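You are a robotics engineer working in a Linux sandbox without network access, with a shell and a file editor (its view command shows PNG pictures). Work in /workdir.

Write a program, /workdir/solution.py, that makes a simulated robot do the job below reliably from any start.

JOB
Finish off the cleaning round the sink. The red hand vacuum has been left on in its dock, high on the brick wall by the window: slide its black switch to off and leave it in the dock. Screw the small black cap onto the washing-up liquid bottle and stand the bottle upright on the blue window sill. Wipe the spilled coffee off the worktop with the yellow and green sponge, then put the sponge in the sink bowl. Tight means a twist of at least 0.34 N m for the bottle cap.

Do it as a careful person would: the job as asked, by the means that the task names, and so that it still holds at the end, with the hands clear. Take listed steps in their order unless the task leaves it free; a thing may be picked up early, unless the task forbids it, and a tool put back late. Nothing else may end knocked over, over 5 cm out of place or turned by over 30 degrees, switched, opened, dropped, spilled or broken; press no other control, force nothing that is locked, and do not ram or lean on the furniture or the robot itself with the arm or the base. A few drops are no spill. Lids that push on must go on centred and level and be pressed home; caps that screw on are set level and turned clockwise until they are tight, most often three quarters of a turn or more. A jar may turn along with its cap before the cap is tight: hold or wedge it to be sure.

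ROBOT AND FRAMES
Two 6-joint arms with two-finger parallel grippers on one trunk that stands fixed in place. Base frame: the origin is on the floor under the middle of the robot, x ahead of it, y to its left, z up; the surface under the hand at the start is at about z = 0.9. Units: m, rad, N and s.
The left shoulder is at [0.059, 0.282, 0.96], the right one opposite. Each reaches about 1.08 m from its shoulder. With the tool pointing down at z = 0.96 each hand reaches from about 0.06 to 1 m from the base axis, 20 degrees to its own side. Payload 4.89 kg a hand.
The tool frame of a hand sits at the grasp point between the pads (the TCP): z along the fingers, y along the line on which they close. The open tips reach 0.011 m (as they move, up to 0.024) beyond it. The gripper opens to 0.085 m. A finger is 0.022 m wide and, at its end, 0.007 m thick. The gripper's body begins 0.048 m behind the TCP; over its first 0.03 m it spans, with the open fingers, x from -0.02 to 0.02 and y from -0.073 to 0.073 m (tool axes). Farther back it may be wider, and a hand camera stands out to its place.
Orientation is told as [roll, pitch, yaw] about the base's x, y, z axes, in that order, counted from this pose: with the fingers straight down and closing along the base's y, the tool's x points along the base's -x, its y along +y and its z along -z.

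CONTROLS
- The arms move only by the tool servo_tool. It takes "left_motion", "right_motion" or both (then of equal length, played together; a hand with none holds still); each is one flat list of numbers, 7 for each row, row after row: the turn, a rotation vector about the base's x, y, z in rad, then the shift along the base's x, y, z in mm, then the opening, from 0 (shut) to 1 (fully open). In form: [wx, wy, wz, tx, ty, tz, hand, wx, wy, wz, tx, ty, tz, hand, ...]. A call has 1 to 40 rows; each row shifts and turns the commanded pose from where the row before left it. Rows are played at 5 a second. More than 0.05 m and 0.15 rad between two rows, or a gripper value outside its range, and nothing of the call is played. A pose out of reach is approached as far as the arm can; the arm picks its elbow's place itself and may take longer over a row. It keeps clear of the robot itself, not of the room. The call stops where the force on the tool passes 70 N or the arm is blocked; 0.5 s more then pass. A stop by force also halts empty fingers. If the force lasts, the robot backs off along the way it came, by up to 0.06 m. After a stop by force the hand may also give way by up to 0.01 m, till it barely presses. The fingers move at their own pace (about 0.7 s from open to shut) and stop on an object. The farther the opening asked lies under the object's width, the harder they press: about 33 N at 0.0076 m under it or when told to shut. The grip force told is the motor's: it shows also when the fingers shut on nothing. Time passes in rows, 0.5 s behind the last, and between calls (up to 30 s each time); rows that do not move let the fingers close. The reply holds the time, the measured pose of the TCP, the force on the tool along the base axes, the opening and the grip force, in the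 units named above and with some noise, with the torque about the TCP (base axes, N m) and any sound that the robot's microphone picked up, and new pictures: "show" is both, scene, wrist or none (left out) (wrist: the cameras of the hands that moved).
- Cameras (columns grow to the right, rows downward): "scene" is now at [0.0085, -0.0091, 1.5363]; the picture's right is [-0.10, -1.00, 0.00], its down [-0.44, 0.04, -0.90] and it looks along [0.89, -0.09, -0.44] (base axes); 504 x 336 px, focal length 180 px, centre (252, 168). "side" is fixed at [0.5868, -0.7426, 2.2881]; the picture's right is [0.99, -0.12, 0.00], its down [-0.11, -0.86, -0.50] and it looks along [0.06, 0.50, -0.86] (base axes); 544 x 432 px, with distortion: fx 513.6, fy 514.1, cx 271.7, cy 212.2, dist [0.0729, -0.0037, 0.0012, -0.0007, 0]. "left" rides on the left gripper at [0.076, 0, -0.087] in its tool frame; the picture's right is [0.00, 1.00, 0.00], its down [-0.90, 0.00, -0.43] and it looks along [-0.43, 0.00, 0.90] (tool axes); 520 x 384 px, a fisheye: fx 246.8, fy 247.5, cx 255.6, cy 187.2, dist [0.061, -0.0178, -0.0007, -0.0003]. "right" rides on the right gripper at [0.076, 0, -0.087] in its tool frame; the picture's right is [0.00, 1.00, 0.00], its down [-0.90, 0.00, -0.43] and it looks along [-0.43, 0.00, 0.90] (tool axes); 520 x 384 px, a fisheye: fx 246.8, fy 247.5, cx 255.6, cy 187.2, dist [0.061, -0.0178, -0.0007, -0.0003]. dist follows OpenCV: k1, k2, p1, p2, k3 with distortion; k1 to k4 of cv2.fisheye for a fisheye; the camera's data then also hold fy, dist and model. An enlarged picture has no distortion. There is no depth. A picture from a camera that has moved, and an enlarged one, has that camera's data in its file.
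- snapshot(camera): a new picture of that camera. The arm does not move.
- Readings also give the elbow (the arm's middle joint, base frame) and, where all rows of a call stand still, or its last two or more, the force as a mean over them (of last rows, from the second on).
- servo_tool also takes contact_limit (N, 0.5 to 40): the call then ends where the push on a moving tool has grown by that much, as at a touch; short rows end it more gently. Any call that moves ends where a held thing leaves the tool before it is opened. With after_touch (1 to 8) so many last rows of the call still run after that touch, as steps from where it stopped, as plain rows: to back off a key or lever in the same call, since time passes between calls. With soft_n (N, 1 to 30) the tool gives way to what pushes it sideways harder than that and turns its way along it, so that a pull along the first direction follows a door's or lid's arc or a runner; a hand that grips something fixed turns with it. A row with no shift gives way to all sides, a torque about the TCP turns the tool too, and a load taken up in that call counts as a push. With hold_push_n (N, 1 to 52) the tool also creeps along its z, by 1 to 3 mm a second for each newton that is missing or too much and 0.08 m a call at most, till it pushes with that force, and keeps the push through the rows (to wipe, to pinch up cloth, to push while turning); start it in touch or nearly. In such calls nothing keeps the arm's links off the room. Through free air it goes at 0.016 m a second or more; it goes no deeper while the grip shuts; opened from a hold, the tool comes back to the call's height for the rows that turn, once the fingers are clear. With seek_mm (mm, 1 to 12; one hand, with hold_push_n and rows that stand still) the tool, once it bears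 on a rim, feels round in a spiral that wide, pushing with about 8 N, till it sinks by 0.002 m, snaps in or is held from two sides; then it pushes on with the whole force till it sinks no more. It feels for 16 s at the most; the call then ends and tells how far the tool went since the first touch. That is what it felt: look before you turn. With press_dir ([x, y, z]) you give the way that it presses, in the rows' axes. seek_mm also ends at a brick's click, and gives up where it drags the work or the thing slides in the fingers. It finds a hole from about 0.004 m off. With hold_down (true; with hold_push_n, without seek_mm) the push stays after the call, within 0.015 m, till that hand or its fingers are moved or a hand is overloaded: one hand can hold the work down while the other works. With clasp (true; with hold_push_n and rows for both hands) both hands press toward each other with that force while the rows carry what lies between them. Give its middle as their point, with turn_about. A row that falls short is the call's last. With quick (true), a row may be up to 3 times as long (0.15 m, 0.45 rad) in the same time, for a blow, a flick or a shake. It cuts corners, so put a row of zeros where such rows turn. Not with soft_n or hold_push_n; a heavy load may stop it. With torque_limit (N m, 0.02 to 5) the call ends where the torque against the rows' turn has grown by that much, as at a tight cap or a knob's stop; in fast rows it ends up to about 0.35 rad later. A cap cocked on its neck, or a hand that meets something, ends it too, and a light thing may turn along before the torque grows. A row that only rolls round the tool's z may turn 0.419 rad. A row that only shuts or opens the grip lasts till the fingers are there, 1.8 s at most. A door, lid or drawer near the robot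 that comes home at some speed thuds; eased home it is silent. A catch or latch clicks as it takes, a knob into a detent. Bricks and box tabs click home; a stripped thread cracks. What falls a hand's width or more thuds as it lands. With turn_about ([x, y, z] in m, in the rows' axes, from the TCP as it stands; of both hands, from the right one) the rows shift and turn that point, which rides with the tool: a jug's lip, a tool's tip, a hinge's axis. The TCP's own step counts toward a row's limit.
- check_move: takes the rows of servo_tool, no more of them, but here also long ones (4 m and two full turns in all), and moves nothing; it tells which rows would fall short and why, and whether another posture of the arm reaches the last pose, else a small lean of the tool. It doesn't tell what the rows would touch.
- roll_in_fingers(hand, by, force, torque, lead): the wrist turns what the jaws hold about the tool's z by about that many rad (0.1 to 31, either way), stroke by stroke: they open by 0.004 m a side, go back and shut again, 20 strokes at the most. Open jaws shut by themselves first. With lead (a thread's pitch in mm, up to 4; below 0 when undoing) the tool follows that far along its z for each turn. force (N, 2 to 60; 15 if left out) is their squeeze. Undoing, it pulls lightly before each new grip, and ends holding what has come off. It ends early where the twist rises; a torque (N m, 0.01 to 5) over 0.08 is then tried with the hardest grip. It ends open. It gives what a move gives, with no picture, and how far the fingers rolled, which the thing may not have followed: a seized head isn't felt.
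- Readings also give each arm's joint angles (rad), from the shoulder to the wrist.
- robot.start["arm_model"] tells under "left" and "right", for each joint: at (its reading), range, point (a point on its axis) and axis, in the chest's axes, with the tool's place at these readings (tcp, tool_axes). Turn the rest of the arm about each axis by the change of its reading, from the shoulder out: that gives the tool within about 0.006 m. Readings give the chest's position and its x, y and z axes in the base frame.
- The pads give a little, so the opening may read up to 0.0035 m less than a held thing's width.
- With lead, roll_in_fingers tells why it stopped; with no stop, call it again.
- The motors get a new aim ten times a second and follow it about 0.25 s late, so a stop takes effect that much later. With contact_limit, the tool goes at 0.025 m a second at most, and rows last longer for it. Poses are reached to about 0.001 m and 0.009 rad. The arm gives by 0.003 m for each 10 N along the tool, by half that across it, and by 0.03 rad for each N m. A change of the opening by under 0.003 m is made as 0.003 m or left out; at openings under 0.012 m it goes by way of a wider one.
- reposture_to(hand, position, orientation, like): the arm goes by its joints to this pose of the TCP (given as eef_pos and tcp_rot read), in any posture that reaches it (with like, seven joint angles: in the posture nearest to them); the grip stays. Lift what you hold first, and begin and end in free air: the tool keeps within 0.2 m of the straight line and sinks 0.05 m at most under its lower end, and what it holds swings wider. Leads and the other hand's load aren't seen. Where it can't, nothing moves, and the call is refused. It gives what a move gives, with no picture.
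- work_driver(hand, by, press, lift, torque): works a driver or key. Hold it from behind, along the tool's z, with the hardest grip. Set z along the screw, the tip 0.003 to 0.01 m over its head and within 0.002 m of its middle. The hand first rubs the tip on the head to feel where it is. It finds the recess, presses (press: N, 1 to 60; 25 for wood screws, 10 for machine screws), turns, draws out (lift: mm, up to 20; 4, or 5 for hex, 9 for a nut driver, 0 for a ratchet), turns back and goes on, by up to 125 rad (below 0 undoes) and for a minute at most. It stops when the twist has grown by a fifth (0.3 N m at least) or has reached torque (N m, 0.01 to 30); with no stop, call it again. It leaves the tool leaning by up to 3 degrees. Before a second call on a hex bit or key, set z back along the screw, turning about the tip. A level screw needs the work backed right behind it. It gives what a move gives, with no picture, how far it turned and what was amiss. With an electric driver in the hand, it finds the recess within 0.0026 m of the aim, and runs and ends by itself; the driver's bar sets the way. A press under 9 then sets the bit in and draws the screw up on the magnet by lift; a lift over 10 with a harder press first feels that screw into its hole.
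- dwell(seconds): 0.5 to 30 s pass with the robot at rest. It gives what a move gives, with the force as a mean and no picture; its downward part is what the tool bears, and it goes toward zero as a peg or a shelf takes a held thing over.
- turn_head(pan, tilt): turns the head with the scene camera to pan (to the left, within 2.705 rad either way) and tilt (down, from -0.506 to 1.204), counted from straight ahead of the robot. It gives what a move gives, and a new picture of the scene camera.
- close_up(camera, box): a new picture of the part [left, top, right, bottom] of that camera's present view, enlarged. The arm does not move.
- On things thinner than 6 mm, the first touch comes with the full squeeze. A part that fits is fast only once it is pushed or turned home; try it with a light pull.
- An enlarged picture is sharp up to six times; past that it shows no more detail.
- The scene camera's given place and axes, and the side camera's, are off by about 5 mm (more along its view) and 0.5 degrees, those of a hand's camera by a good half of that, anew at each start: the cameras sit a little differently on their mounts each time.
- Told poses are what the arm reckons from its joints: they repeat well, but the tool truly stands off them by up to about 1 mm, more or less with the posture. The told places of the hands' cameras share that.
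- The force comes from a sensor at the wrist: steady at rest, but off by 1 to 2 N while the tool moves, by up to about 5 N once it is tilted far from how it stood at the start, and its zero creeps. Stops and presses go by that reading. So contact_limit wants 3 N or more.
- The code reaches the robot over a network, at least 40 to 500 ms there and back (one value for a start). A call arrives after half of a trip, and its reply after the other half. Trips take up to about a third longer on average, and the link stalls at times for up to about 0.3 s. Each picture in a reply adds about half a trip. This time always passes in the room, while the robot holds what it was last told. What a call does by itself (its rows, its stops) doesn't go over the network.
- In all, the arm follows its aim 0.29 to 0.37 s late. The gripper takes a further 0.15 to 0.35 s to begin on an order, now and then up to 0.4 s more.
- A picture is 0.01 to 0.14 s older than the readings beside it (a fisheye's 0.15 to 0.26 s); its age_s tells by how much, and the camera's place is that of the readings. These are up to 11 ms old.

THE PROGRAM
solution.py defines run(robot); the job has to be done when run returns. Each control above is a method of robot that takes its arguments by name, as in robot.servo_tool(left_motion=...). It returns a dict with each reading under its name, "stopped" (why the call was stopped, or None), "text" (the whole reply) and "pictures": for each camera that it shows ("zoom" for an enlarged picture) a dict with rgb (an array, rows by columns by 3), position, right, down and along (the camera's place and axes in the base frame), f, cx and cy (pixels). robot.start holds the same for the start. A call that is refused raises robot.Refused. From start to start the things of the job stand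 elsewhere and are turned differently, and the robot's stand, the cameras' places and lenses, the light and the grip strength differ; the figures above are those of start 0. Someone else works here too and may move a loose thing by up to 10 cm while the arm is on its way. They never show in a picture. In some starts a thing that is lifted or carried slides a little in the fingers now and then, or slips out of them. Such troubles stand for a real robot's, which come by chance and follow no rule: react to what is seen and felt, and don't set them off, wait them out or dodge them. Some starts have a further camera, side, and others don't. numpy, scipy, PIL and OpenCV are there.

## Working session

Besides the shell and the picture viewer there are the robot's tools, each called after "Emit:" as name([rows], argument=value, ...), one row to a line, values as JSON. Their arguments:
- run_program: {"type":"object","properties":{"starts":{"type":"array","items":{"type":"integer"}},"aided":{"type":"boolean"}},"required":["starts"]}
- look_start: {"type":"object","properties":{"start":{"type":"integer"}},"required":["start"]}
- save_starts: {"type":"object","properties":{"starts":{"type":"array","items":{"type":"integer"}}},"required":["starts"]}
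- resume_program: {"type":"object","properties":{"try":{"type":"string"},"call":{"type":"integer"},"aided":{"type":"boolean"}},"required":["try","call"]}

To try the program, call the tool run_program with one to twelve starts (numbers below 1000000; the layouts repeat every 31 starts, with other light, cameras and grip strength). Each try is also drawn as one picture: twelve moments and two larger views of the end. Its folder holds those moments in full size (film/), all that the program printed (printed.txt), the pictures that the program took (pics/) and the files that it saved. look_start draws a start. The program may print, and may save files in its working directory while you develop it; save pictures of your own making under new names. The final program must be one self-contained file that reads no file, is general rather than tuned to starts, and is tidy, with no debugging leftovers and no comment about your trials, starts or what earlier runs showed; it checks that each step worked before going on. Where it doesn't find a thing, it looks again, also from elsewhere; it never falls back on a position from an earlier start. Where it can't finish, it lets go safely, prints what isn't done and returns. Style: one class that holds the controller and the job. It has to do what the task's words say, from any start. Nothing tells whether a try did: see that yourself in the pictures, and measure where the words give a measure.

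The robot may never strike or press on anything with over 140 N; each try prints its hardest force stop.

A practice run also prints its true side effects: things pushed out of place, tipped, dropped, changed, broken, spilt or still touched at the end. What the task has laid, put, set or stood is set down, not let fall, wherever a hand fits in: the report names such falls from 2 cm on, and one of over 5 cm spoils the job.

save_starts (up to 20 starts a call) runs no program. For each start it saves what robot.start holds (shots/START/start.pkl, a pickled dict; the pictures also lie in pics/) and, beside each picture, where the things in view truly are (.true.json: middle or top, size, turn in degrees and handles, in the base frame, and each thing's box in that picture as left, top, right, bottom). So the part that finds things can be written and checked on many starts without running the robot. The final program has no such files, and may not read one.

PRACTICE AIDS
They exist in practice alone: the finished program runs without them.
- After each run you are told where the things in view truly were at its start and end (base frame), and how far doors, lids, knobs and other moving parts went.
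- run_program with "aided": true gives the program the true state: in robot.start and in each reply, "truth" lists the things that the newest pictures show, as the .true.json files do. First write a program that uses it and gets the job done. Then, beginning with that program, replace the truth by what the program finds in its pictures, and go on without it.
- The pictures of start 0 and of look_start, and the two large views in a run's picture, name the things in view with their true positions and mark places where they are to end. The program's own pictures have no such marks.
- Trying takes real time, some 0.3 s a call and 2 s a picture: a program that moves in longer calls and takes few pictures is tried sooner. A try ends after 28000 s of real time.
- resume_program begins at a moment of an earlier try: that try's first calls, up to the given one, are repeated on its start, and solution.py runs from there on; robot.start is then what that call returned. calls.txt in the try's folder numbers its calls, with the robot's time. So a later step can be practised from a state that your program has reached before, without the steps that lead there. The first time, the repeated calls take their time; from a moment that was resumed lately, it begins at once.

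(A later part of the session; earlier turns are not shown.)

Emit:
run_program(starts=[15255,16271,17287,18303,19319,20335,21351,22367,23383,24399,25415,26431], aided=false)

```text
start 15255: the program ran to its end; ended at 305 s after 172 calls; force stops 0; side effects: none; picture: runs/028_start15255/film.png
truly, at the start (base frame, m): vacuum switch middle [0.809, -0.492, 1.683], slid to 0.009 (shut 0.0, open 0.009); washing-up liquid bottle middle [0.625, 0.288, 0.985], turned 24.0 degrees; window sill top [0.974, 0.0, 0.93], turned -90.0 degrees; sponge middle [0.763, -0.46, 0.916]; sink bowl top [0.631, -0.171, 0.74], turned -90.0 degrees; bottle cap middle [0.53, 0.29, 0.907], turned -90.0 degrees; roll of freezer bags middle [0.743, 0.503, 1.255], turned -90.0 degrees; roll of bin bags middle [0.743, 0.552, 1.257], turned -90.0 degrees; ice cube bag box middle [0.742, 0.552, 1.295], turned 0.0 degrees; tap spout middle [0.762, -0.017, 1.148], turned to 0.0 degrees (shut -15.0, open 95.0); washing soda box middle [0.685, 0.634, 1.298], turned -90.0 degrees; waste knob middle [0.468, 0.029, 0.908], turned to -0.0 degrees (shut 0.0, open 70.0); tap lever middle [0.784, -0.057, 1.012], turned to 0.0 degrees (shut 0.0, open 30.0); soap pump middle [0.896, 0.446, 1.134], slid to -0.0 (shut 0.0, open 0.013); pack of sponge cloths middle [0.747, 0.561, 1.483], turned -90.0 degrees; right stop valve middle [0.845, 0.534, 1.064], turned to 360.0 degrees (shut 0.0, open 360.0)
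truly, at the end (base frame, m): vacuum switch middle [0.811, -0.492, 1.674], slid to -0.0 (shut 0.0, open 0.009); washing-up liquid bottle middle [0.97, 0.211, 1.018], turned -6.0 degrees; window sill top [0.974, 0.0, 0.93], turned -90.0 degrees; sponge middle [0.6, -0.216, 0.756]; sink bowl top [0.631, -0.171, 0.74], turned -90.0 degrees; tap spout middle [0.762, -0.017, 1.148], turned to 0.0 degrees (shut -15.0, open 95.0); roll of freezer bags middle [0.743, 0.503, 1.255], turned -90.0 degrees; roll of bin bags middle [0.743, 0.552, 1.257], turned -90.0 degrees; ice cube bag box middle [0.742, 0.552, 1.295], turned 0.0 degrees; waste knob middle [0.468, 0.029, 0.908], turned to -0.0 degrees (shut 0.0, open 70.0); tap lever middle [0.784, -0.057, 1.012], turned to 0.0 degrees (shut 0.0, open 30.0); soap pump middle [0.896, 0.446, 1.134], slid to -0.0 (shut 0.0, open 0.013); bottle cap middle [0.97, 0.211, 1.1], turned 107.0 degrees; washing soda box middle [0.685, 0.634, 1.298], turned -90.0 degrees; tap temperature collar middle [0.784, -0.04, 0.963], turned to -0.0 degrees (shut -30.0, open 45.0)
truly, parts that move: vacuum switch slides from 0 (shut) to 9 (open) mm: 9 at the start, -0 to 9 on the way, -0 at the end; tap spout turns from -15 (shut) to 95 (open) degrees: 0 at the start, 0 to 0 on the way, 0 at the end; waste knob turns from 0 (shut) to 70 (open) degrees: -0 at the start, -0 to -0 on the way, -0 at the end; tap lever turns from 0 (shut) to 30 (open) degrees: 0 at the start, 0 to 0 on the way, 0 at the end; soap pump slides from 0 (shut) to 13 (open) mm: -0 at the start, -0 to -0 on the way, -0 at the end; right stop valve turns from 0 (shut) to 360 (open) degrees: 360 at the start, 360 to 360 on the way, 360 at the end; tap temperature collar turns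 from -30 (shut) to 45 (open) degrees: -0 at the start, -0 to -0 on the way, -0 at the end; waste pin slides from 0 (shut) to 11 (open) mm: -0 at the start, -0 to -0 on the way, -0 at the end

start 16271: the program ran to its end; ended at 365 s after 171 calls; force stops 0; side effects: none; picture: runs/028_start16271/film.png
truly, at the start (base frame, m): vacuum switch middle [0.809, -0.442, 1.683], slid to 0.009 (shut 0.0, open 0.009); washing-up liquid bottle middle [0.716, 0.178, 0.985], turned 120.0 degrees; window sill top [0.974, 0.05, 0.93], turned -90.0 degrees; sponge middle [0.731, -0.423, 0.916]; sink bowl top [0.631, -0.121, 0.74], turned -90.0 degrees; bottle cap middle [0.53, 0.34, 0.907], turned -90.0 degrees; roll of freezer bags middle [0.743, 0.553, 1.255], turned -90.0 degrees; tap spout middle [0.762, 0.033, 1.148], turned to 0.0 degrees (shut -15.0, open 95.0); waste knob middle [0.468, 0.079, 0.908], turned to -0.0 degrees (shut 0.0, open 70.0); roll of bin bags middle [0.743, 0.602, 1.257], turned -90.0 degrees; ice cube bag box middle [0.742, 0.602, 1.295], turned 0.0 degrees; washing soda box middle [0.685, 0.684, 1.298], turned -90.0 degrees; soap pump middle [0.896, 0.496, 1.134], slid to -0.0 (shut 0.0, open 0.013)
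truly, at the end (base frame, m): vacuum switch middle [0.807, -0.442, 1.674], slid to 0.0 (shut 0.0, open 0.009); washing-up liquid bottle middle [0.971, 0.26, 1.018], turned -174.0 degrees; window sill top [0.974, 0.05, 0.93], turned -90.0 degrees; sponge middle [0.594, -0.171, 0.756]; sink bowl top [0.631, -0.121, 0.74], turned -90.0 degrees; tap spout middle [0.762, 0.033, 1.148], turned to 0.0 degrees (shut -15.0, open 95.0); roll of freezer bags middle [0.743, 0.553, 1.255], turned -90.0 degrees; roll of bin bags middle [0.743, 0.602, 1.257], turned -90.0 degrees; ice cube bag box middle [0.742, 0.602, 1.295], turned 0.0 degrees; waste knob middle [0.468, 0.079, 0.908], turned to -0.0 degrees (shut 0.0, open 70.0); tap lever middle [0.784, -0.007, 1.012], turned to 0.0 degrees (shut 0.0, open 30.0); soap pump middle [0.896, 0.496, 1.134], slid to -0.0 (shut 0.0, open 0.013); washing soda box middle [0.685, 0.684, 1.298], turned -90.0 degrees; bottle cap middle [0.971, 0.26, 1.1], turned 101.0 degrees
truly, parts that move: vacuum switch slides from 0 (shut) to 9 (open) mm: 9 at the start, -0 to 9 on the way, 0 at the end; tap spout turns from -15 (shut) to 95 (open) degrees: 0 at the start, 0 to 0 on the way, 0 at the end; waste knob turns from 0 (shut) to 70 (open) degrees: -0 at the start, -0 to -0 on the way, -0 at the end; soap pump slides from 0 (shut) to 13 (open) mm: -0 at the start, -0 to -0 on the way, -0 at the end; tap temperature collar turns from -30 (shut) to 45 (open) degrees: -0 at the start, -0 to -0 on the way, -0 at the end; tap lever turns from 0 (shut) to 30 (open) degrees: 0 at the start, 0 to 0 on the way, 0 at the end; right stop valve turns from 0 (shut) to 360 (open) degrees: 360 at the start, 360 to 360 on the way, 360 at the end; waste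 pin slides from 0 (shut) to 11 (open) mm: -0 at the start, -0 to -0 on the way, -0 at the end

start 17287: the program ran to its end; ended at 399 s after 174 calls; force stops 0; side effects: none; picture: runs/028_start17287/film.png
truly, at the start (base frame, m): vacuum switch middle [0.809, -0.442, 1.683], slid to 0.009 (shut 0.0, open 0.009); washing-up liquid bottle middle [0.754, 0.366, 0.986], turned -67.0 degrees; window sill top [0.974, 0.05, 0.93], turned -90.0 degrees; sponge middle [0.553, -0.561, 0.916]; sink bowl top [0.631, -0.121, 0.74], turned -90.0 degrees; bottle cap middle [0.53, 0.34, 0.907], turned -90.0 degrees; roll of freezer bags middle [0.743, 0.553, 1.255], turned -90.0 degrees; tap spout middle [0.762, 0.033, 1.148], turned to 0.0 degrees (shut -15.0, open 95.0); waste knob middle [0.468, 0.079, 0.908], turned to -0.0 degrees (shut 0.0, open 70.0); roll of bin bags middle [0.743, 0.602, 1.257], turned -90.0 degrees; ice cube bag box middle [0.742, 0.602, 1.295], turned 0.0 degrees; washing soda box middle [0.685, 0.684, 1.298], turned -90.0 degrees; tap lever middle [0.784, -0.007, 1.012], turned to 0.0 degrees (shut 0.0, open 30.0); soap pump middle [0.896, 0.496, 1.134], slid to -0.0 (shut 0.0, open 0.013)
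truly, at the end (base frame, m): vacuum switch middle [0.811, -0.441, 1.674], slid to -0.0 (shut 0.0, open 0.009); washing-up liquid bottle middle [0.969, 0.255, 1.018], turned -2.0 degrees; window sill top [0.974, 0.05, 0.93], turned -90.0 degrees; sponge middle [0.601, -0.175, 0.756]; sink bowl top [0.631, -0.121, 0.74], turned -90.0 degrees; tap spout middle [0.762, 0.033, 1.148], turned to 0.0 degrees (shut -15.0, open 95.0); roll of freezer bags middle [0.743, 0.553, 1.255], turned -90.0 degrees; waste knob middle [0.468, 0.079, 0.908], turned to -0.0 degrees (shut 0.0, open 70.0); roll of bin bags middle [0.743, 0.602, 1.257], turned -90.0 degrees; ice cube bag box middle [0.742, 0.602, 1.295], turned 0.0 degrees; soap pump middle [0.896, 0.496, 1.134], slid to -0.0 (shut 0.0, open 0.013); bottle cap middle [0.969, 0.255, 1.1], turned 101.0 degrees; tap temperature collar middle [0.784, 0.01, 0.963], turned to -0.0 degrees (shut -30.0, open 45.0); capsule lid middle [0.727, -0.682, 1.113], turned to -0.0 degrees (shut 0.0, open 95.0)
truly, parts that move: vacuum switch slides from 0 (shut) to 9 (open) mm: 9 at the start, -0 to 9 on the way, -0 at the end; tap spout turns from -15 (shut) to 95 (open) degrees: 0 at the start, 0 to 0 on the way, 0 at the end; waste knob turns from 0 (shut) to 70 (open) degrees: -0 at the start, -0 to -0 on the way, -0 at the end; tap lever turns from 0 (shut) to 30 (open) degrees: 0 at the start, 0 to 0 on the way, 0 at the end; soap pump slides from 0 (shut) to 13 (open) mm: -0 at the start, -0 to -0 on the way, -0 at the end; tap temperature collar turns from -30 (shut) to 45 (open) degrees: -0 at the start, -0 to -0 on the way, -0 at the end; capsule lid turns from 0 (shut) to 95 (open) degrees: -0 at the start, -0 to -0 on the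 way, -0 at the end; right stop valve turns from 0 (shut) to 360 (open) degrees: 360 at the start, 360 to 360 on the way, 360 at the end

start 18303: the program ran to its end; ended at 213 s after 123 calls; force stops 0; side effects: none; picture: runs/028_start18303/film.png
truly, at the start (base frame, m): vacuum switch middle [0.809, -0.442, 1.683], slid to 0.009 (shut 0.0, open 0.009); washing-up liquid bottle middle [0.735, 0.172, 0.985], turned 58.0 degrees; window sill top [0.974, 0.05, 0.93], turned -90.0 degrees; sponge middle [0.719, -0.403, 0.916]; sink bowl top [0.631, -0.121, 0.74], turned -90.0 degrees; bottle cap middle [0.53, 0.34, 0.907], turned -90.0 degrees; roll of freezer bags middle [0.743, 0.553, 1.255], turned -90.0 degrees; tap spout middle [0.762, 0.033, 1.148], turned to 0.0 degrees (shut -15.0, open 95.0); waste knob middle [0.468, 0.079, 0.908], turned to -0.0 degrees (shut 0.0, open 70.0); roll of bin bags middle [0.743, 0.602, 1.257], turned -90.0 degrees; ice cube bag box middle [0.742, 0.602, 1.295], turned 0.0 degrees; washing soda box middle [0.685, 0.684, 1.298], turned -90.0 degrees; tap lever middle [0.784, -0.007, 1.012], turned to 0.0 degrees (shut 0.0, open 30.0); soap pump middle [0.896, 0.496, 1.134], slid to -0.0 (shut 0.0, open 0.013)
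truly, at the end (base frame, m): vacuum switch middle [0.81, -0.442, 1.674], slid to 0.0001 (shut 0.0, open 0.009); washing-up liquid bottle middle [0.735, 0.172, 0.985], turned 58.0 degrees; window sill top [0.974, 0.05, 0.93], turned -90.0 degrees; sponge middle [0.608, -0.167, 0.756]; sink bowl top [0.631, -0.121, 0.74], turned -90.0 degrees; tap spout middle [0.762, 0.033, 1.148], turned to 0.0 degrees (shut -15.0, open 95.0); roll of freezer bags middle [0.743, 0.553, 1.255], turned -90.0 degrees; bottle cap middle [0.53, 0.34, 0.907], turned -90.0 degrees; roll of bin bags middle [0.743, 0.602, 1.257], turned -90.0 degrees; ice cube bag box middle [0.742, 0.602, 1.295], turned 0.0 degrees; waste knob middle [0.468, 0.079, 0.908], turned to -0.0 degrees (shut 0.0, open 70.0); tap lever middle [0.784, -0.007, 1.012], turned to 0.0 degrees (shut 0.0, open 30.0); soap pump middle [0.896, 0.496, 1.134], slid to -0.0 (shut 0.0, open 0.013); washing soda box middle [0.685, 0.684, 1.298], turned -90.0 degrees; capsule lid middle [0.727, -0.682, 1.113], turned to -0.0 degrees (shut 0.0, open 95.0); tap temperature collar middle [0.784, 0.01, 0.963], turned to -0.0 degrees (shut -30.0, open 45.0)
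truly, parts that move: vacuum switch slides from 0 (shut) to 9 (open) mm: 9 at the start, 0.1 to 9 on the way, 0.1 at the end; tap spout turns from -15 (shut) to 95 (open) degrees: 0 at the start, 0 to 0 on the way, 0 at the end; waste knob turns from 0 (shut) to 70 (open) degrees: -0 at the start, -0 to -0 on the way, -0 at the end; tap lever turns from 0 (shut) to 30 (open) degrees: 0 at the start, 0 to 0 on the way, 0 at the end; soap pump slides from 0 (shut) to 13 (open) mm: -0 at the start, -0 to -0 on the way, -0 at the end; capsule lid turns from 0 (shut) to 95 (open) degrees: -0 at the start, -0 to -0 on the way, -0 at the end; tap temperature collar turns from -30 (shut) to 45 (open) degrees: -0 at the start, -0 to -0 on the way, -0 at the end; right stop valve turns from 0 (shut) to 360 (open) degrees: 360 at the start, 360 to 360 on the way, 360 at the end
Not done: capping the bottle and standing it on the sill (the bottle was not found).

start 19319: the program ran to its end; ended at 324 s after 169 calls; force stops 0; side effects: none; picture: runs/028_start19319/film.png
truly, at the start (base frame, m): vacuum switch middle [0.809, -0.492, 1.683], slid to 0.009 (shut 0.0, open 0.009); washing-up liquid bottle middle [0.698, 0.232, 0.985], turned 46.0 degrees; window sill top [0.974, 0.0, 0.93], turned -90.0 degrees; sponge middle [0.713, -0.439, 0.917]; sink bowl top [0.631, -0.171, 0.74], turned -90.0 degrees; bottle cap middle [0.53, 0.29, 0.907], turned -90.0 degrees; roll of freezer bags middle [0.743, 0.503, 1.255], turned -90.0 degrees; roll of bin bags middle [0.743, 0.552, 1.257], turned -90.0 degrees; ice cube bag box middle [0.742, 0.552, 1.295], turned 0.0 degrees; tap spout middle [0.762, -0.017, 1.148], turned to 0.0 degrees (shut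 -15.0, open 95.0); washing soda box middle [0.685, 0.634, 1.298], turned -90.0 degrees; waste knob middle [0.468, 0.029, 0.908], turned to -0.0 degrees (shut 0.0, open 70.0); tap lever middle [0.784, -0.057, 1.012], turned to 0.0 degrees (shut 0.0, open 30.0); soap pump middle [0.896, 0.446, 1.134], slid to -0.0 (shut 0.0, open 0.013); pack of sponge cloths middle [0.747, 0.561, 1.483], turned -90.0 degrees; right stop valve middle [0.845, 0.534, 1.064], turned to 360.0 degrees (shut 0.0, open 360.0)
truly, at the end (base frame, m): vacuum switch middle [0.808, -0.492, 1.674], slid to 0.0001 (shut 0.0, open 0.009); washing-up liquid bottle middle [0.973, 0.208, 1.018], turned -6.0 degrees; window sill top [0.974, 0.0, 0.93], turned -90.0 degrees; sponge middle [0.596, -0.221, 0.756]; sink bowl top [0.631, -0.171, 0.74], turned -90.0 degrees; tap spout middle [0.762, -0.017, 1.148], turned to 0.0 degrees (shut -15.0, open 95.0); roll of freezer bags middle [0.743, 0.503, 1.255], turned -90.0 degrees; waste knob middle [0.468, 0.029, 0.908], turned to -0.0 degrees (shut 0.0, open 70.0); roll of bin bags middle [0.743, 0.552, 1.257], turned -90.0 degrees; ice cube bag box middle [0.742, 0.552, 1.295], turned 0.0 degrees; tap lever middle [0.784, -0.057, 1.012], turned to 0.0 degrees (shut 0.0, open 30.0); soap pump middle [0.896, 0.446, 1.134], slid to -0.0 (shut 0.0, open 0.013); tap temperature collar middle [0.784, -0.04, 0.963], turned to -0.0 degrees (shut -30.0, open 45.0); washing soda box middle [0.685, 0.634, 1.298], turned -90.0 degrees
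truly, parts that move: vacuum switch slides from 0 (shut) to 9 (open) mm: 9 at the start, 0.1 to 9 on the way, 0.1 at the end; tap spout turns from -15 (shut) to 95 (open) degrees: 0 at the start, 0 to 0 on the way, 0 at the end; waste knob turns from 0 (shut) to 70 (open) degrees: -0 at the start, -0 to -0 on the way, -0 at the end; tap lever turns from 0 (shut) to 30 (open) degrees: 0 at the start, 0 to 0 on the way, 0 at the end; soap pump slides from 0 (shut) to 13 (open) mm: -0 at the start, -0 to -0 on the way, -0 at the end; right stop valve turns from 0 (shut) to 360 (open) degrees: 360 at the start, 360 to 360 on the way, 360 at the end; tap temperature collar turns from -30 (shut) to 45 (open) degrees: -0 at the start, -0 to -0 on the way, -0 at the end; waste pin slides from 0 (shut) to 11 (open) mm: -0 at the start, -0 to -0 on the way, -0 at the end

start 20335: the program ran to its end; ended at 318 s after 172 calls; force stops 0; side effects: none; picture: runs/028_start20335/film.png
truly, at the start (base frame, m): vacuum switch middle [0.809, -0.442, 1.683], slid to 0.009 (shut 0.0, open 0.009); washing-up liquid bottle middle [0.629, 0.249, 0.985], turned 101.0 degrees; window sill top [0.974, 0.05, 0.93], turned -90.0 degrees; sponge middle [0.645, -0.437, 0.916]; sink bowl top [0.631, -0.121, 0.74], turned -90.0 degrees; roll of sandwich bags middle [0.718, 0.518, 1.242], turned -90.0 degrees; bottle cap middle [0.53, 0.34, 0.907], turned -90.0 degrees; roll of freezer bags middle [0.743, 0.553, 1.255], turned -90.0 degrees; tap spout middle [0.762, 0.033, 1.148], turned to 0.0 degrees (shut -15.0, open 95.0); waste knob middle [0.468, 0.079, 0.908], turned to -0.0 degrees (shut 0.0, open 70.0); roll of bin bags middle [0.743, 0.602, 1.257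], turned -90.0 degrees; ice cube bag box middle [0.742, 0.602, 1.295], turned 0.0 degrees; washing soda box middle [0.685, 0.684, 1.298], turned -90.0 degrees; tap lever middle [0.784, -0.007, 1.012], turned to 0.0 degrees (shut 0.0, open 30.0); soap pump middle [0.896, 0.496, 1.134], slid to -0.0 (shut 0.0, open 0.013)
truly, at the end (base frame, m): vacuum switch middle [0.811, -0.442, 1.674], slid to 0.0001 (shut 0.0, open 0.009); washing-up liquid bottle middle [0.972, 0.255, 1.018], turned -5.0 degrees; window sill top [0.974, 0.05, 0.93], turned -90.0 degrees; sponge middle [0.603, -0.174, 0.756]; sink bowl top [0.631, -0.121, 0.74], turned -90.0 degrees; tap spout middle [0.762, 0.033, 1.148], turned to 0.0 degrees (shut -15.0, open 95.0); roll of freezer bags middle [0.743, 0.553, 1.255], turned -90.0 degrees; waste knob middle [0.468, 0.079, 0.908], turned to -0.0 degrees (shut 0.0, open 70.0); roll of bin bags middle [0.743, 0.602, 1.257], turned -90.0 degrees; ice cube bag box middle [0.742, 0.602, 1.295], turned 0.0 degrees; soap pump middle [0.896, 0.496, 1.134], slid to -0.0 (shut 0.0, open 0.013); tap temperature collar middle [0.784, 0.01, 0.963], turned to -0.0 degrees (shut -30.0, open 45.0); bottle cap middle [0.972, 0.255, 1.1], turned 107.0 degrees; capsule lid middle [0.727, -0.682, 1.113], turned to -0.0 degrees (shut 0.0, open 95.0)
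truly, parts that move: vacuum switch slides from 0 (shut) to 9 (open) mm: 9 at the start, 0.1 to 9 on the way, 0.1 at the end; tap spout turns from -15 (shut) to 95 (open) degrees: 0 at the start, 0 to 0 on the way, 0 at the end; waste knob turns from 0 (shut) to 70 (open) degrees: -0 at the start, -0 to -0 on the way, -0 at the end; tap lever turns from 0 (shut) to 30 (open) degrees: 0 at the start, 0 to 0 on the way, 0 at the end; soap pump slides from 0 (shut) to 13 (open) mm: -0 at the start, -0 to -0 on the way, -0 at the end; tap temperature collar turns from -30 (shut) to 45 (open) degrees: -0 at the start, -0 to -0 on the way, -0 at the end; capsule lid turns from 0 (shut) to 95 (open) degrees: -0 at the start, -0 to -0 on the way, -0 at the end; right stop valve turns from 0 (shut) to 360 (open) degrees: 360 at the start, 360 to 360 on the way, 360 at the end

start 21351: the program ran to its end; ended at 296 s after 173 calls; force stops 0; side effects: none; picture: runs/028_start21351/film.png
truly, at the start (base frame, m): vacuum switch middle [0.809, -0.442, 1.683], slid to 0.009 (shut 0.0, open 0.009); washing-up liquid bottle middle [0.703, 0.15, 0.985], turned 50.0 degrees; window sill top [0.974, 0.05, 0.93], turned -90.0 degrees; sponge middle [0.663, -0.512, 0.916]; sink bowl top [0.631, -0.121, 0.74], turned -90.0 degrees; bottle cap middle [0.53, 0.34, 0.907], turned -90.0 degrees; roll of freezer bags middle [0.743, 0.553, 1.255], turned -90.0 degrees; tap spout middle [0.762, 0.033, 1.148], turned to 0.0 degrees (shut -15.0, open 95.0); waste knob middle [0.468, 0.079, 0.908], turned to -0.0 degrees (shut 0.0, open 70.0); roll of bin bags middle [0.743, 0.602, 1.257], turned -90.0 degrees; ice cube bag box middle [0.742, 0.602, 1.295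], turned 0.0 degrees; washing soda box middle [0.685, 0.684, 1.298], turned -90.0 degrees; tap lever middle [0.784, -0.007, 1.012], turned to 0.0 degrees (shut 0.0, open 30.0); soap pump middle [0.896, 0.496, 1.134], slid to -0.0 (shut 0.0, open 0.013)
truly, at the end (base frame, m): vacuum switch middle [0.808, -0.442, 1.674], slid to 0.0001 (shut 0.0, open 0.009); washing-up liquid bottle middle [0.967, 0.264, 1.018], turned -1.0 degrees; window sill top [0.974, 0.05, 0.93], turned -90.0 degrees; sponge middle [0.599, -0.167, 0.756]; sink bowl top [0.631, -0.121, 0.74], turned -90.0 degrees; tap spout middle [0.762, 0.033, 1.148], turned to 0.0 degrees (shut -15.0, open 95.0); roll of freezer bags middle [0.743, 0.553, 1.255], turned -90.0 degrees; roll of bin bags middle [0.743, 0.602, 1.257], turned -90.0 degrees; ice cube bag box middle [0.742, 0.602, 1.295], turned 0.0 degrees; waste knob middle [0.468, 0.079, 0.908], turned to -0.0 degrees (shut 0.0, open 70.0); soap pump middle [0.896, 0.496, 1.134], slid to -0.0 (shut 0.0, open 0.013); tap lever middle [0.784, -0.007, 1.012], turned to 0.0 degrees (shut 0.0, open 30.0); washing soda box middle [0.685, 0.684, 1.298], turned -90.0 degrees; bottle cap middle [0.967, 0.264, 1.1], turned 117.0 degrees
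truly, parts that move: vacuum switch slides from 0 (shut) to 9 (open) mm: 9 at the start, 0.1 to 9 on the way, 0.1 at the end; tap spout turns from -15 (shut) to 95 (open) degrees: 0 at the start, 0 to 0 on the way, 0 at the end; waste knob turns from 0 (shut) to 70 (open) degrees: -0 at the start, -0 to -0 on the way, -0 at the end; tap lever turns from 0 (shut) to 30 (open) degrees: 0 at the start, 0 to 0 on the way, 0 at the end; soap pump slides from 0 (shut) to 13 (open) mm: -0 at the start, -0 to -0 on the way, -0 at the end; tap temperature collar turns from -30 (shut) to 45 (open) degrees: -0 at the start, -0 to -0 on the way, -0 at the end; waste pin slides from 0 (shut) to 11 (open) mm: -0 at the start, -0 to -0 on the way, -0 at the end; right stop valve turns from 0 (shut) to 360 (open) degrees: 360 at the start, 360 to 360 on the way, 360 at the end

start 22367: the program ran to its end; ended at 363 s after 173 calls; force stops 0; side effects: none; picture: runs/028_start22367/film.png
truly, at the start (base frame, m): vacuum switch middle [0.809, -0.442, 1.683], slid to 0.009 (shut 0.0, open 0.009); washing-up liquid bottle middle [0.495, 0.2, 0.985], turned 52.0 degrees; window sill top [0.974, 0.05, 0.93], turned -90.0 degrees; sponge middle [0.698, -0.421, 0.916]; sink bowl top [0.631, -0.121, 0.74], turned -90.0 degrees; bottle cap middle [0.53, 0.34, 0.907], turned -90.0 degrees; roll of freezer bags middle [0.743, 0.553, 1.255], turned -90.0 degrees; tap spout middle [0.762, 0.033, 1.148], turned to 0.0 degrees (shut -15.0, open 95.0); waste knob middle [0.468, 0.079, 0.908], turned to -0.0 degrees (shut 0.0, open 70.0); roll of bin bags middle [0.743, 0.602, 1.257], turned -90.0 degrees; ice cube bag box middle [0.742, 0.602, 1.295], turned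 0.0 degrees; washing soda box middle [0.685, 0.684, 1.298], turned -90.0 degrees; tap lever middle [0.784, -0.007, 1.012], turned to 0.0 degrees (shut 0.0, open 30.0); soap pump middle [0.896, 0.496, 1.134], slid to -0.0 (shut 0.0, open 0.013)
truly, at the end (base frame, m): vacuum switch middle [0.811, -0.442, 1.674], slid to 0.0 (shut 0.0, open 0.009); washing-up liquid bottle middle [0.974, 0.256, 1.018], turned 5.0 degrees; window sill top [0.974, 0.05, 0.93], turned -90.0 degrees; sponge middle [0.603, -0.173, 0.756]; sink bowl top [0.631, -0.121, 0.74], turned -90.0 degrees; tap spout middle [0.762, 0.033, 1.148], turned to 0.0 degrees (shut -15.0, open 95.0); roll of freezer bags middle [0.743, 0.553, 1.255], turned -90.0 degrees; roll of bin bags middle [0.743, 0.602, 1.257], turned -90.0 degrees; ice cube bag box middle [0.742, 0.602, 1.295], turned 0.0 degrees; waste knob middle [0.468, 0.079, 0.908], turned to -0.0 degrees (shut 0.0, open 70.0); tap lever middle [0.784, -0.007, 1.012], turned to 0.0 degrees (shut 0.0, open 30.0); soap pump middle [0.896, 0.496, 1.134], slid to -0.0 (shut 0.0, open 0.013); tap temperature collar middle [0.784, 0.01, 0.963], turned to -0.0 degrees (shut -30.0, open 45.0); bottle cap middle [0.974, 0.256, 1.1], turned 135.0 degrees; capsule lid middle [0.727, -0.682, 1.113], turned to -0.0 degrees (shut 0.0, open 95.0); washing soda box middle [0.685, 0.684, 1.298], turned -90.0 degrees
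truly, parts that move: vacuum switch slides from 0 (shut) to 9 (open) mm: 9 at the start, 0 to 9 on the way, 0 at the end; tap spout turns from -15 (shut) to 95 (open) degrees: 0 at the start, 0 to 0 on the way, 0 at the end; waste knob turns from 0 (shut) to 70 (open) degrees: -0 at the start, -0 to -0 on the way, -0 at the end; tap lever turns from 0 (shut) to 30 (open) degrees: 0 at the start, 0 to 0 on the way, 0 at the end; soap pump slides from 0 (shut) to 13 (open) mm: -0 at the start, -0 to -0 on the way, -0 at the end; tap temperature collar turns from -30 (shut) to 45 (open) degrees: -0 at the start, -0 to -0 on the way, -0 at the end; capsule lid turns from 0 (shut) to 95 (open) degrees: -0 at the start, -0 to -0 on the way, -0 at the end; waste pin slides from 0 (shut) to 11 (open) mm: -0 at the start, -0 to -0 on the way, -0 at the end

start 23383: the program ran to its end; ended at 333 s after 185 calls; force stops 0; side effects: none; picture: runs/028_start23383/film.png
truly, at the start (base frame, m): vacuum switch middle [0.809, -0.442, 1.683], slid to 0.009 (shut 0.0, open 0.009); washing-up liquid bottle middle [0.502, 0.283, 0.985], turned 18.0 degrees; window sill top [0.974, 0.05, 0.93], turned -90.0 degrees; sponge middle [0.634, -0.499, 0.916]; sink bowl top [0.631, -0.121, 0.74], turned -90.0 degrees; bottle cap middle [0.53, 0.34, 0.907], turned -90.0 degrees; roll of freezer bags middle [0.743, 0.553, 1.255], turned -90.0 degrees; tap spout middle [0.762, 0.033, 1.148], turned to 0.0 degrees (shut -15.0, open 95.0); waste knob middle [0.468, 0.079, 0.908], turned to -0.0 degrees (shut 0.0, open 70.0); roll of bin bags middle [0.743, 0.602, 1.257], turned -90.0 degrees; ice cube bag box middle [0.742, 0.602, 1.295], turned 0.0 degrees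; washing soda box middle [0.685, 0.684, 1.298], turned -90.0 degrees; tap lever middle [0.784, -0.007, 1.012], turned to 0.0 degrees (shut 0.0, open 30.0); soap pump middle [0.896, 0.496, 1.134], slid to -0.0 (shut 0.0, open 0.013)
truly, at the end (base frame, m): vacuum switch middle [0.808, -0.442, 1.674], slid to -0.0 (shut 0.0, open 0.009); washing-up liquid bottle middle [0.971, 0.248, 1.018], turned 0.0 degrees; window sill top [0.974, 0.05, 0.93], turned -90.0 degrees; sponge middle [0.594, -0.173, 0.756]; sink bowl top [0.631, -0.121, 0.74], turned -90.0 degrees; tap spout middle [0.762, 0.033, 1.148], turned to 0.0 degrees (shut -15.0, open 95.0); roll of freezer bags middle [0.743, 0.553, 1.255], turned -90.0 degrees; roll of bin bags middle [0.743, 0.602, 1.257], turned -90.0 degrees; ice cube bag box middle [0.742, 0.602, 1.295], turned 0.0 degrees; waste knob middle [0.468, 0.079, 0.908], turned to -0.0 degrees (shut 0.0, open 70.0); tap lever middle [0.784, -0.007, 1.012], turned to 0.0 degrees (shut 0.0, open 30.0); soap pump middle [0.896, 0.496, 1.134], slid to -0.0 (shut 0.0, open 0.013); bottle cap middle [0.971, 0.248, 1.1], turned 102.0 degrees; tap temperature collar middle [0.784, 0.01, 0.963], turned to -0.0 degrees (shut -30.0, open 45.0); washing soda box middle [0.685, 0.684, 1.298], turned -90.0 degrees
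truly, parts that move: vacuum switch slides from 0 (shut) to 9 (open) mm: 9 at the start, -0 to 9 on the way, -0 at the end; tap spout turns from -15 (shut) to 95 (open) degrees: 0 at the start, 0 to 0 on the way, 0 at the end; waste knob turns from 0 (shut) to 70 (open) degrees: -0 at the start, -0 to -0 on the way, -0 at the end; tap lever turns from 0 (shut) to 30 (open) degrees: 0 at the start, 0 to 0 on the way, 0 at the end; soap pump slides from 0 (shut) to 13 (open) mm: -0 at the start, -0 to -0 on the way, -0 at the end; tap temperature collar turns from -30 (shut) to 45 (open) degrees: -0 at the start, -0 to -0 on the way, -0 at the end; right stop valve turns from 0 (shut) to 360 (open) degrees: 360 at the start, 360 to 360 on the way, 360 at the end; waste pin slides from 0 (shut) to 11 (open) mm: -0 at the start, -0 to -0 on the way, -0 at the end

start 24399: the program ran to its end; ended at 310 s after 170 calls; force stops 0; side effects: none; picture: runs/028_start24399/film.png
truly, at the start (base frame, m): vacuum switch middle [0.809, -0.492, 1.683], slid to 0.009 (shut 0.0, open 0.009); washing-up liquid bottle middle [0.598, 0.063, 0.986], turned 36.0 degrees; window sill top [0.974, 0.0, 0.93], turned -90.0 degrees; sponge middle [0.657, -0.446, 0.916]; sink bowl top [0.631, -0.171, 0.74], turned -90.0 degrees; bottle cap middle [0.53, 0.29, 0.907], turned -90.0 degrees; roll of freezer bags middle [0.743, 0.503, 1.255], turned -90.0 degrees; roll of bin bags middle [0.743, 0.552, 1.257], turned -90.0 degrees; ice cube bag box middle [0.742, 0.552, 1.295], turned 0.0 degrees; tap spout middle [0.762, -0.017, 1.148], turned to 0.0 degrees (shut -15.0, open 95.0); washing soda box middle [0.685, 0.634, 1.298], turned -90.0 degrees; waste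 knob middle [0.468, 0.029, 0.908], turned to -0.0 degrees (shut 0.0, open 70.0); tap lever middle [0.784, -0.057, 1.012], turned to 0.0 degrees (shut 0.0, open 30.0); soap pump middle [0.896, 0.446, 1.134], slid to -0.0 (shut 0.0, open 0.013); pack of sponge cloths middle [0.747, 0.561, 1.483], turned -90.0 degrees; right stop valve middle [0.845, 0.534, 1.064], turned to 360.0 degrees (shut 0.0, open 360.0)
truly, at the end (base frame, m): vacuum switch middle [0.809, -0.492, 1.674], slid to 0.0001 (shut 0.0, open 0.009); washing-up liquid bottle middle [0.973, 0.208, 1.018], turned -2.0 degrees; window sill top [0.974, 0.0, 0.93], turned -90.0 degrees; sponge middle [0.604, -0.222, 0.756]; sink bowl top [0.631, -0.171, 0.74], turned -90.0 degrees; tap spout middle [0.762, -0.017, 1.148], turned to 0.0 degrees (shut -15.0, open 95.0); roll of freezer bags middle [0.743, 0.503, 1.255], turned -90.0 degrees; roll of bin bags middle [0.743, 0.552, 1.257], turned -90.0 degrees; ice cube bag box middle [0.742, 0.552, 1.295], turned 0.0 degrees; waste knob middle [0.468, 0.029, 0.908], turned to -0.0 degrees (shut 0.0, open 70.0); tap lever middle [0.784, -0.057, 1.012], turned to 0.0 degrees (shut 0.0, open 30.0); soap pump middle [0.896, 0.446, 1.134], slid to -0.0 (shut 0.0, open 0.013); bottle cap middle [0.973, 0.208, 1.1], turned 120.0 degrees; tap temperature collar middle [0.784, -0.04, 0.963], turned to -0.0 degrees (shut -30.0, open 45.0); washing soda box middle [0.685, 0.634, 1.298], turned -90.0 degrees; capsule lid middle [0.727, -0.732, 1.113], turned to -0.0 degrees (shut 0.0, open 95.0)
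truly, parts that move: vacuum switch slides from 0 (shut) to 9 (open) mm: 9 at the start, 0.1 to 9 on the way, 0.1 at the end; tap spout turns from -15 (shut) to 95 (open) degrees: 0 at the start, 0 to 0 on the way, 0 at the end; waste knob turns from 0 (shut) to 70 (open) degrees: -0 at the start, -0 to -0 on the way, -0 at the end; tap lever turns from 0 (shut) to 30 (open) degrees: 0 at the start, 0 to 0 on the way, 0 at the end; soap pump slides from 0 (shut) to 13 (open) mm: -0 at the start, -0 to -0 on the way, -0 at the end; right stop valve turns from 0 (shut) to 360 (open) degrees: 360 at the start, 360 to 360 on the way, 360 at the end; tap temperature collar turns from -30 (shut) to 45 (open) degrees: -0 at the start, -0 to -0 on the way, -0 at the end; capsule lid turns from 0 (shut) to 95 (open) degrees: -0 at the start, -0 to -0 on the way, -0 at the end

start 25415: the program ran to its end; ended at 332 s after 172 calls; force stops 0; side effects: none; picture: runs/028_start25415/film.png
truly, at the start (base frame, m): vacuum switch middle [0.809, -0.442, 1.683], slid to 0.009 (shut 0.0, open 0.009); washing-up liquid bottle middle [0.476, 0.179, 0.985], turned 13.0 degrees; window sill top [0.974, 0.05, 0.93], turned -90.0 degrees; sponge middle [0.738, -0.394, 0.916]; sink bowl top [0.631, -0.121, 0.74], turned -90.0 degrees; roll of sandwich bags middle [0.718, 0.518, 1.242], turned -90.0 degrees; bottle cap middle [0.53, 0.34, 0.907], turned -90.0 degrees; roll of freezer bags middle [0.743, 0.553, 1.255], turned -90.0 degrees; tap spout middle [0.762, 0.033, 1.148], turned to 0.0 degrees (shut -15.0, open 95.0); waste knob middle [0.468, 0.079, 0.908], turned to -0.0 degrees (shut 0.0, open 70.0); roll of bin bags middle [0.743, 0.602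, 1.257], turned -90.0 degrees; ice cube bag box middle [0.742, 0.602, 1.295], turned 0.0 degrees; washing soda box middle [0.685, 0.684, 1.298], turned -90.0 degrees; tap lever middle [0.784, -0.007, 1.012], turned to 0.0 degrees (shut 0.0, open 30.0); soap pump middle [0.896, 0.496, 1.134], slid to -0.0 (shut 0.0, open 0.013)
truly, at the end (base frame, m): vacuum switch middle [0.811, -0.442, 1.674], slid to -0.0 (shut 0.0, open 0.009); washing-up liquid bottle middle [0.974, 0.251, 1.018], turned -4.0 degrees; window sill top [0.974, 0.05, 0.93], turned -90.0 degrees; sponge middle [0.6, -0.178, 0.756]; sink bowl top [0.631, -0.121, 0.74], turned -90.0 degrees; roll of sandwich bags middle [0.718, 0.518, 1.242], turned -90.0 degrees; tap spout middle [0.762, 0.033, 1.148], turned to 0.0 degrees (shut -15.0, open 95.0); roll of freezer bags middle [0.743, 0.553, 1.255], turned -90.0 degrees; waste knob middle [0.468, 0.079, 0.908], turned to -0.0 degrees (shut 0.0, open 70.0); roll of bin bags middle [0.743, 0.602, 1.257], turned -90.0 degrees; ice cube bag box middle [0.742, 0.602, 1.295], turned 0.0 degrees; tap lever middle [0.784, -0.007, 1.012], turned to 0.0 degrees (shut 0.0, open 30.0); soap pump middle [0.896, 0.496, 1.134], slid to -0.0 (shut 0.0, open 0.013); tap temperature collar middle [0.784, 0.01, 0.963], turned to -0.0 degrees (shut -30.0, open 45.0); capsule lid middle [0.727, -0.682, 1.113], turned to -0.0 degrees (shut 0.0, open 95.0); bottle cap middle [0.974, 0.251, 1.1], turned 101.0 degrees
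truly, parts that move: vacuum switch slides from 0 (shut) to 9 (open) mm: 9 at the start, -0 to 9 on the way, -0 at the end; tap spout turns from -15 (shut) to 95 (open) degrees: 0 at the start, 0 to 0 on the way, 0 at the end; waste knob turns from 0 (shut) to 70 (open) degrees: -0 at the start, -0 to -0 on the way, -0 at the end; tap lever turns from 0 (shut) to 30 (open) degrees: 0 at the start, 0 to 0 on the way, 0 at the end; soap pump slides from 0 (shut) to 13 (open) mm: -0 at the start, -0 to -0 on the way, -0 at the end; tap temperature collar turns from -30 (shut) to 45 (open) degrees: -0 at the start, -0 to -0 on the way, -0 at the end; capsule lid turns from 0 (shut) to 95 (open) degrees: -0 at the start, -0 to -0 on the way, -0 at the end; waste pin slides from 0 (shut) to 11 (open) mm: -0 at the start, -0 to -0 on the way, -0 at the end

start 26431: the program ran to its end; ended at 319 s after 172 calls; force stops 0; side effects: none; picture: runs/028_start26431/film.png
truly, at the start (base frame, m): vacuum switch middle [0.809, -0.442, 1.683], slid to 0.009 (shut 0.0, open 0.009); washing-up liquid bottle middle [0.714, 0.368, 0.985], turned 23.0 degrees; window sill top [0.974, 0.05, 0.93], turned -90.0 degrees; sponge middle [0.69, -0.511, 0.916]; sink bowl top [0.631, -0.121, 0.74], turned -90.0 degrees; roll of sandwich bags middle [0.718, 0.518, 1.242], turned -90.0 degrees; bottle cap middle [0.53, 0.34, 0.907], turned -90.0 degrees; roll of freezer bags middle [0.743, 0.553, 1.255], turned -90.0 degrees; tap spout middle [0.762, 0.033, 1.148], turned to 0.0 degrees (shut -15.0, open 95.0); waste knob middle [0.468, 0.079, 0.908], turned to -0.0 degrees (shut 0.0, open 70.0); roll of bin bags middle [0.743, 0.602, 1.257], turned -90.0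 degrees; ice cube bag box middle [0.742, 0.602, 1.295], turned 0.0 degrees; washing soda box middle [0.685, 0.684, 1.298], turned -90.0 degrees; tap lever middle [0.784, -0.007, 1.012], turned to 0.0 degrees (shut 0.0, open 30.0); soap pump middle [0.896, 0.496, 1.134], slid to -0.0 (shut 0.0, open 0.013)
truly, at the end (base frame, m): vacuum switch middle [0.812, -0.442, 1.674], slid to 0.0001 (shut 0.0, open 0.009); washing-up liquid bottle middle [0.971, 0.27, 1.018], turned -4.0 degrees; window sill top [0.974, 0.05, 0.93], turned -90.0 degrees; sponge middle [0.603, -0.167, 0.756]; sink bowl top [0.631, -0.121, 0.74], turned -90.0 degrees; roll of sandwich bags middle [0.718, 0.518, 1.242], turned -90.0 degrees; tap spout middle [0.762, 0.033, 1.148], turned to 0.0 degrees (shut -15.0, open 95.0); roll of freezer bags middle [0.743, 0.553, 1.255], turned -90.0 degrees; roll of bin bags middle [0.743, 0.602, 1.257], turned -90.0 degrees; ice cube bag box middle [0.742, 0.602, 1.295], turned 0.0 degrees; waste knob middle [0.468, 0.079, 0.908], turned to -0.0 degrees (shut 0.0, open 70.0); tap lever middle [0.784, -0.007, 1.012], turned to 0.0 degrees (shut 0.0, open 30.0); soap pump middle [0.896, 0.496, 1.134], slid to -0.0 (shut 0.0, open 0.013); washing soda box middle [0.685, 0.684, 1.298], turned -90.0 degrees; bottle cap middle [0.971, 0.27, 1.1], turned 98.0 degrees
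truly, parts that move: vacuum switch slides from 0 (shut) to 9 (open) mm: 9 at the start, 0.1 to 9 on the way, 0.1 at the end; tap spout turns from -15 (shut) to 95 (open) degrees: 0 at the start, 0 to 0 on the way, 0 at the end; waste knob turns from 0 (shut) to 70 (open) degrees: -0 at the start, -0 to -0 on the way, -0 at the end; tap lever turns from 0 (shut) to 30 (open) degrees: 0 at the start, 0 to 0 on the way, 0 at the end; soap pump slides from 0 (shut) to 13 (open) mm: -0 at the start, -0 to -0 on the way, -0 at the end; right stop valve turns from 0 (shut) to 360 (open) degrees: 360 at the start, 360 to 360 on the way, 360 at the end; left stop valve turns from 0 (shut) to 360 (open) degrees: 360 at the start, 360 to 360 on the way, 360 at the end; tap temperature collar turns from -30 (shut) to 45 (open) degrees: -0 at the start, -0 to -0 on the way, -0 at the end
```

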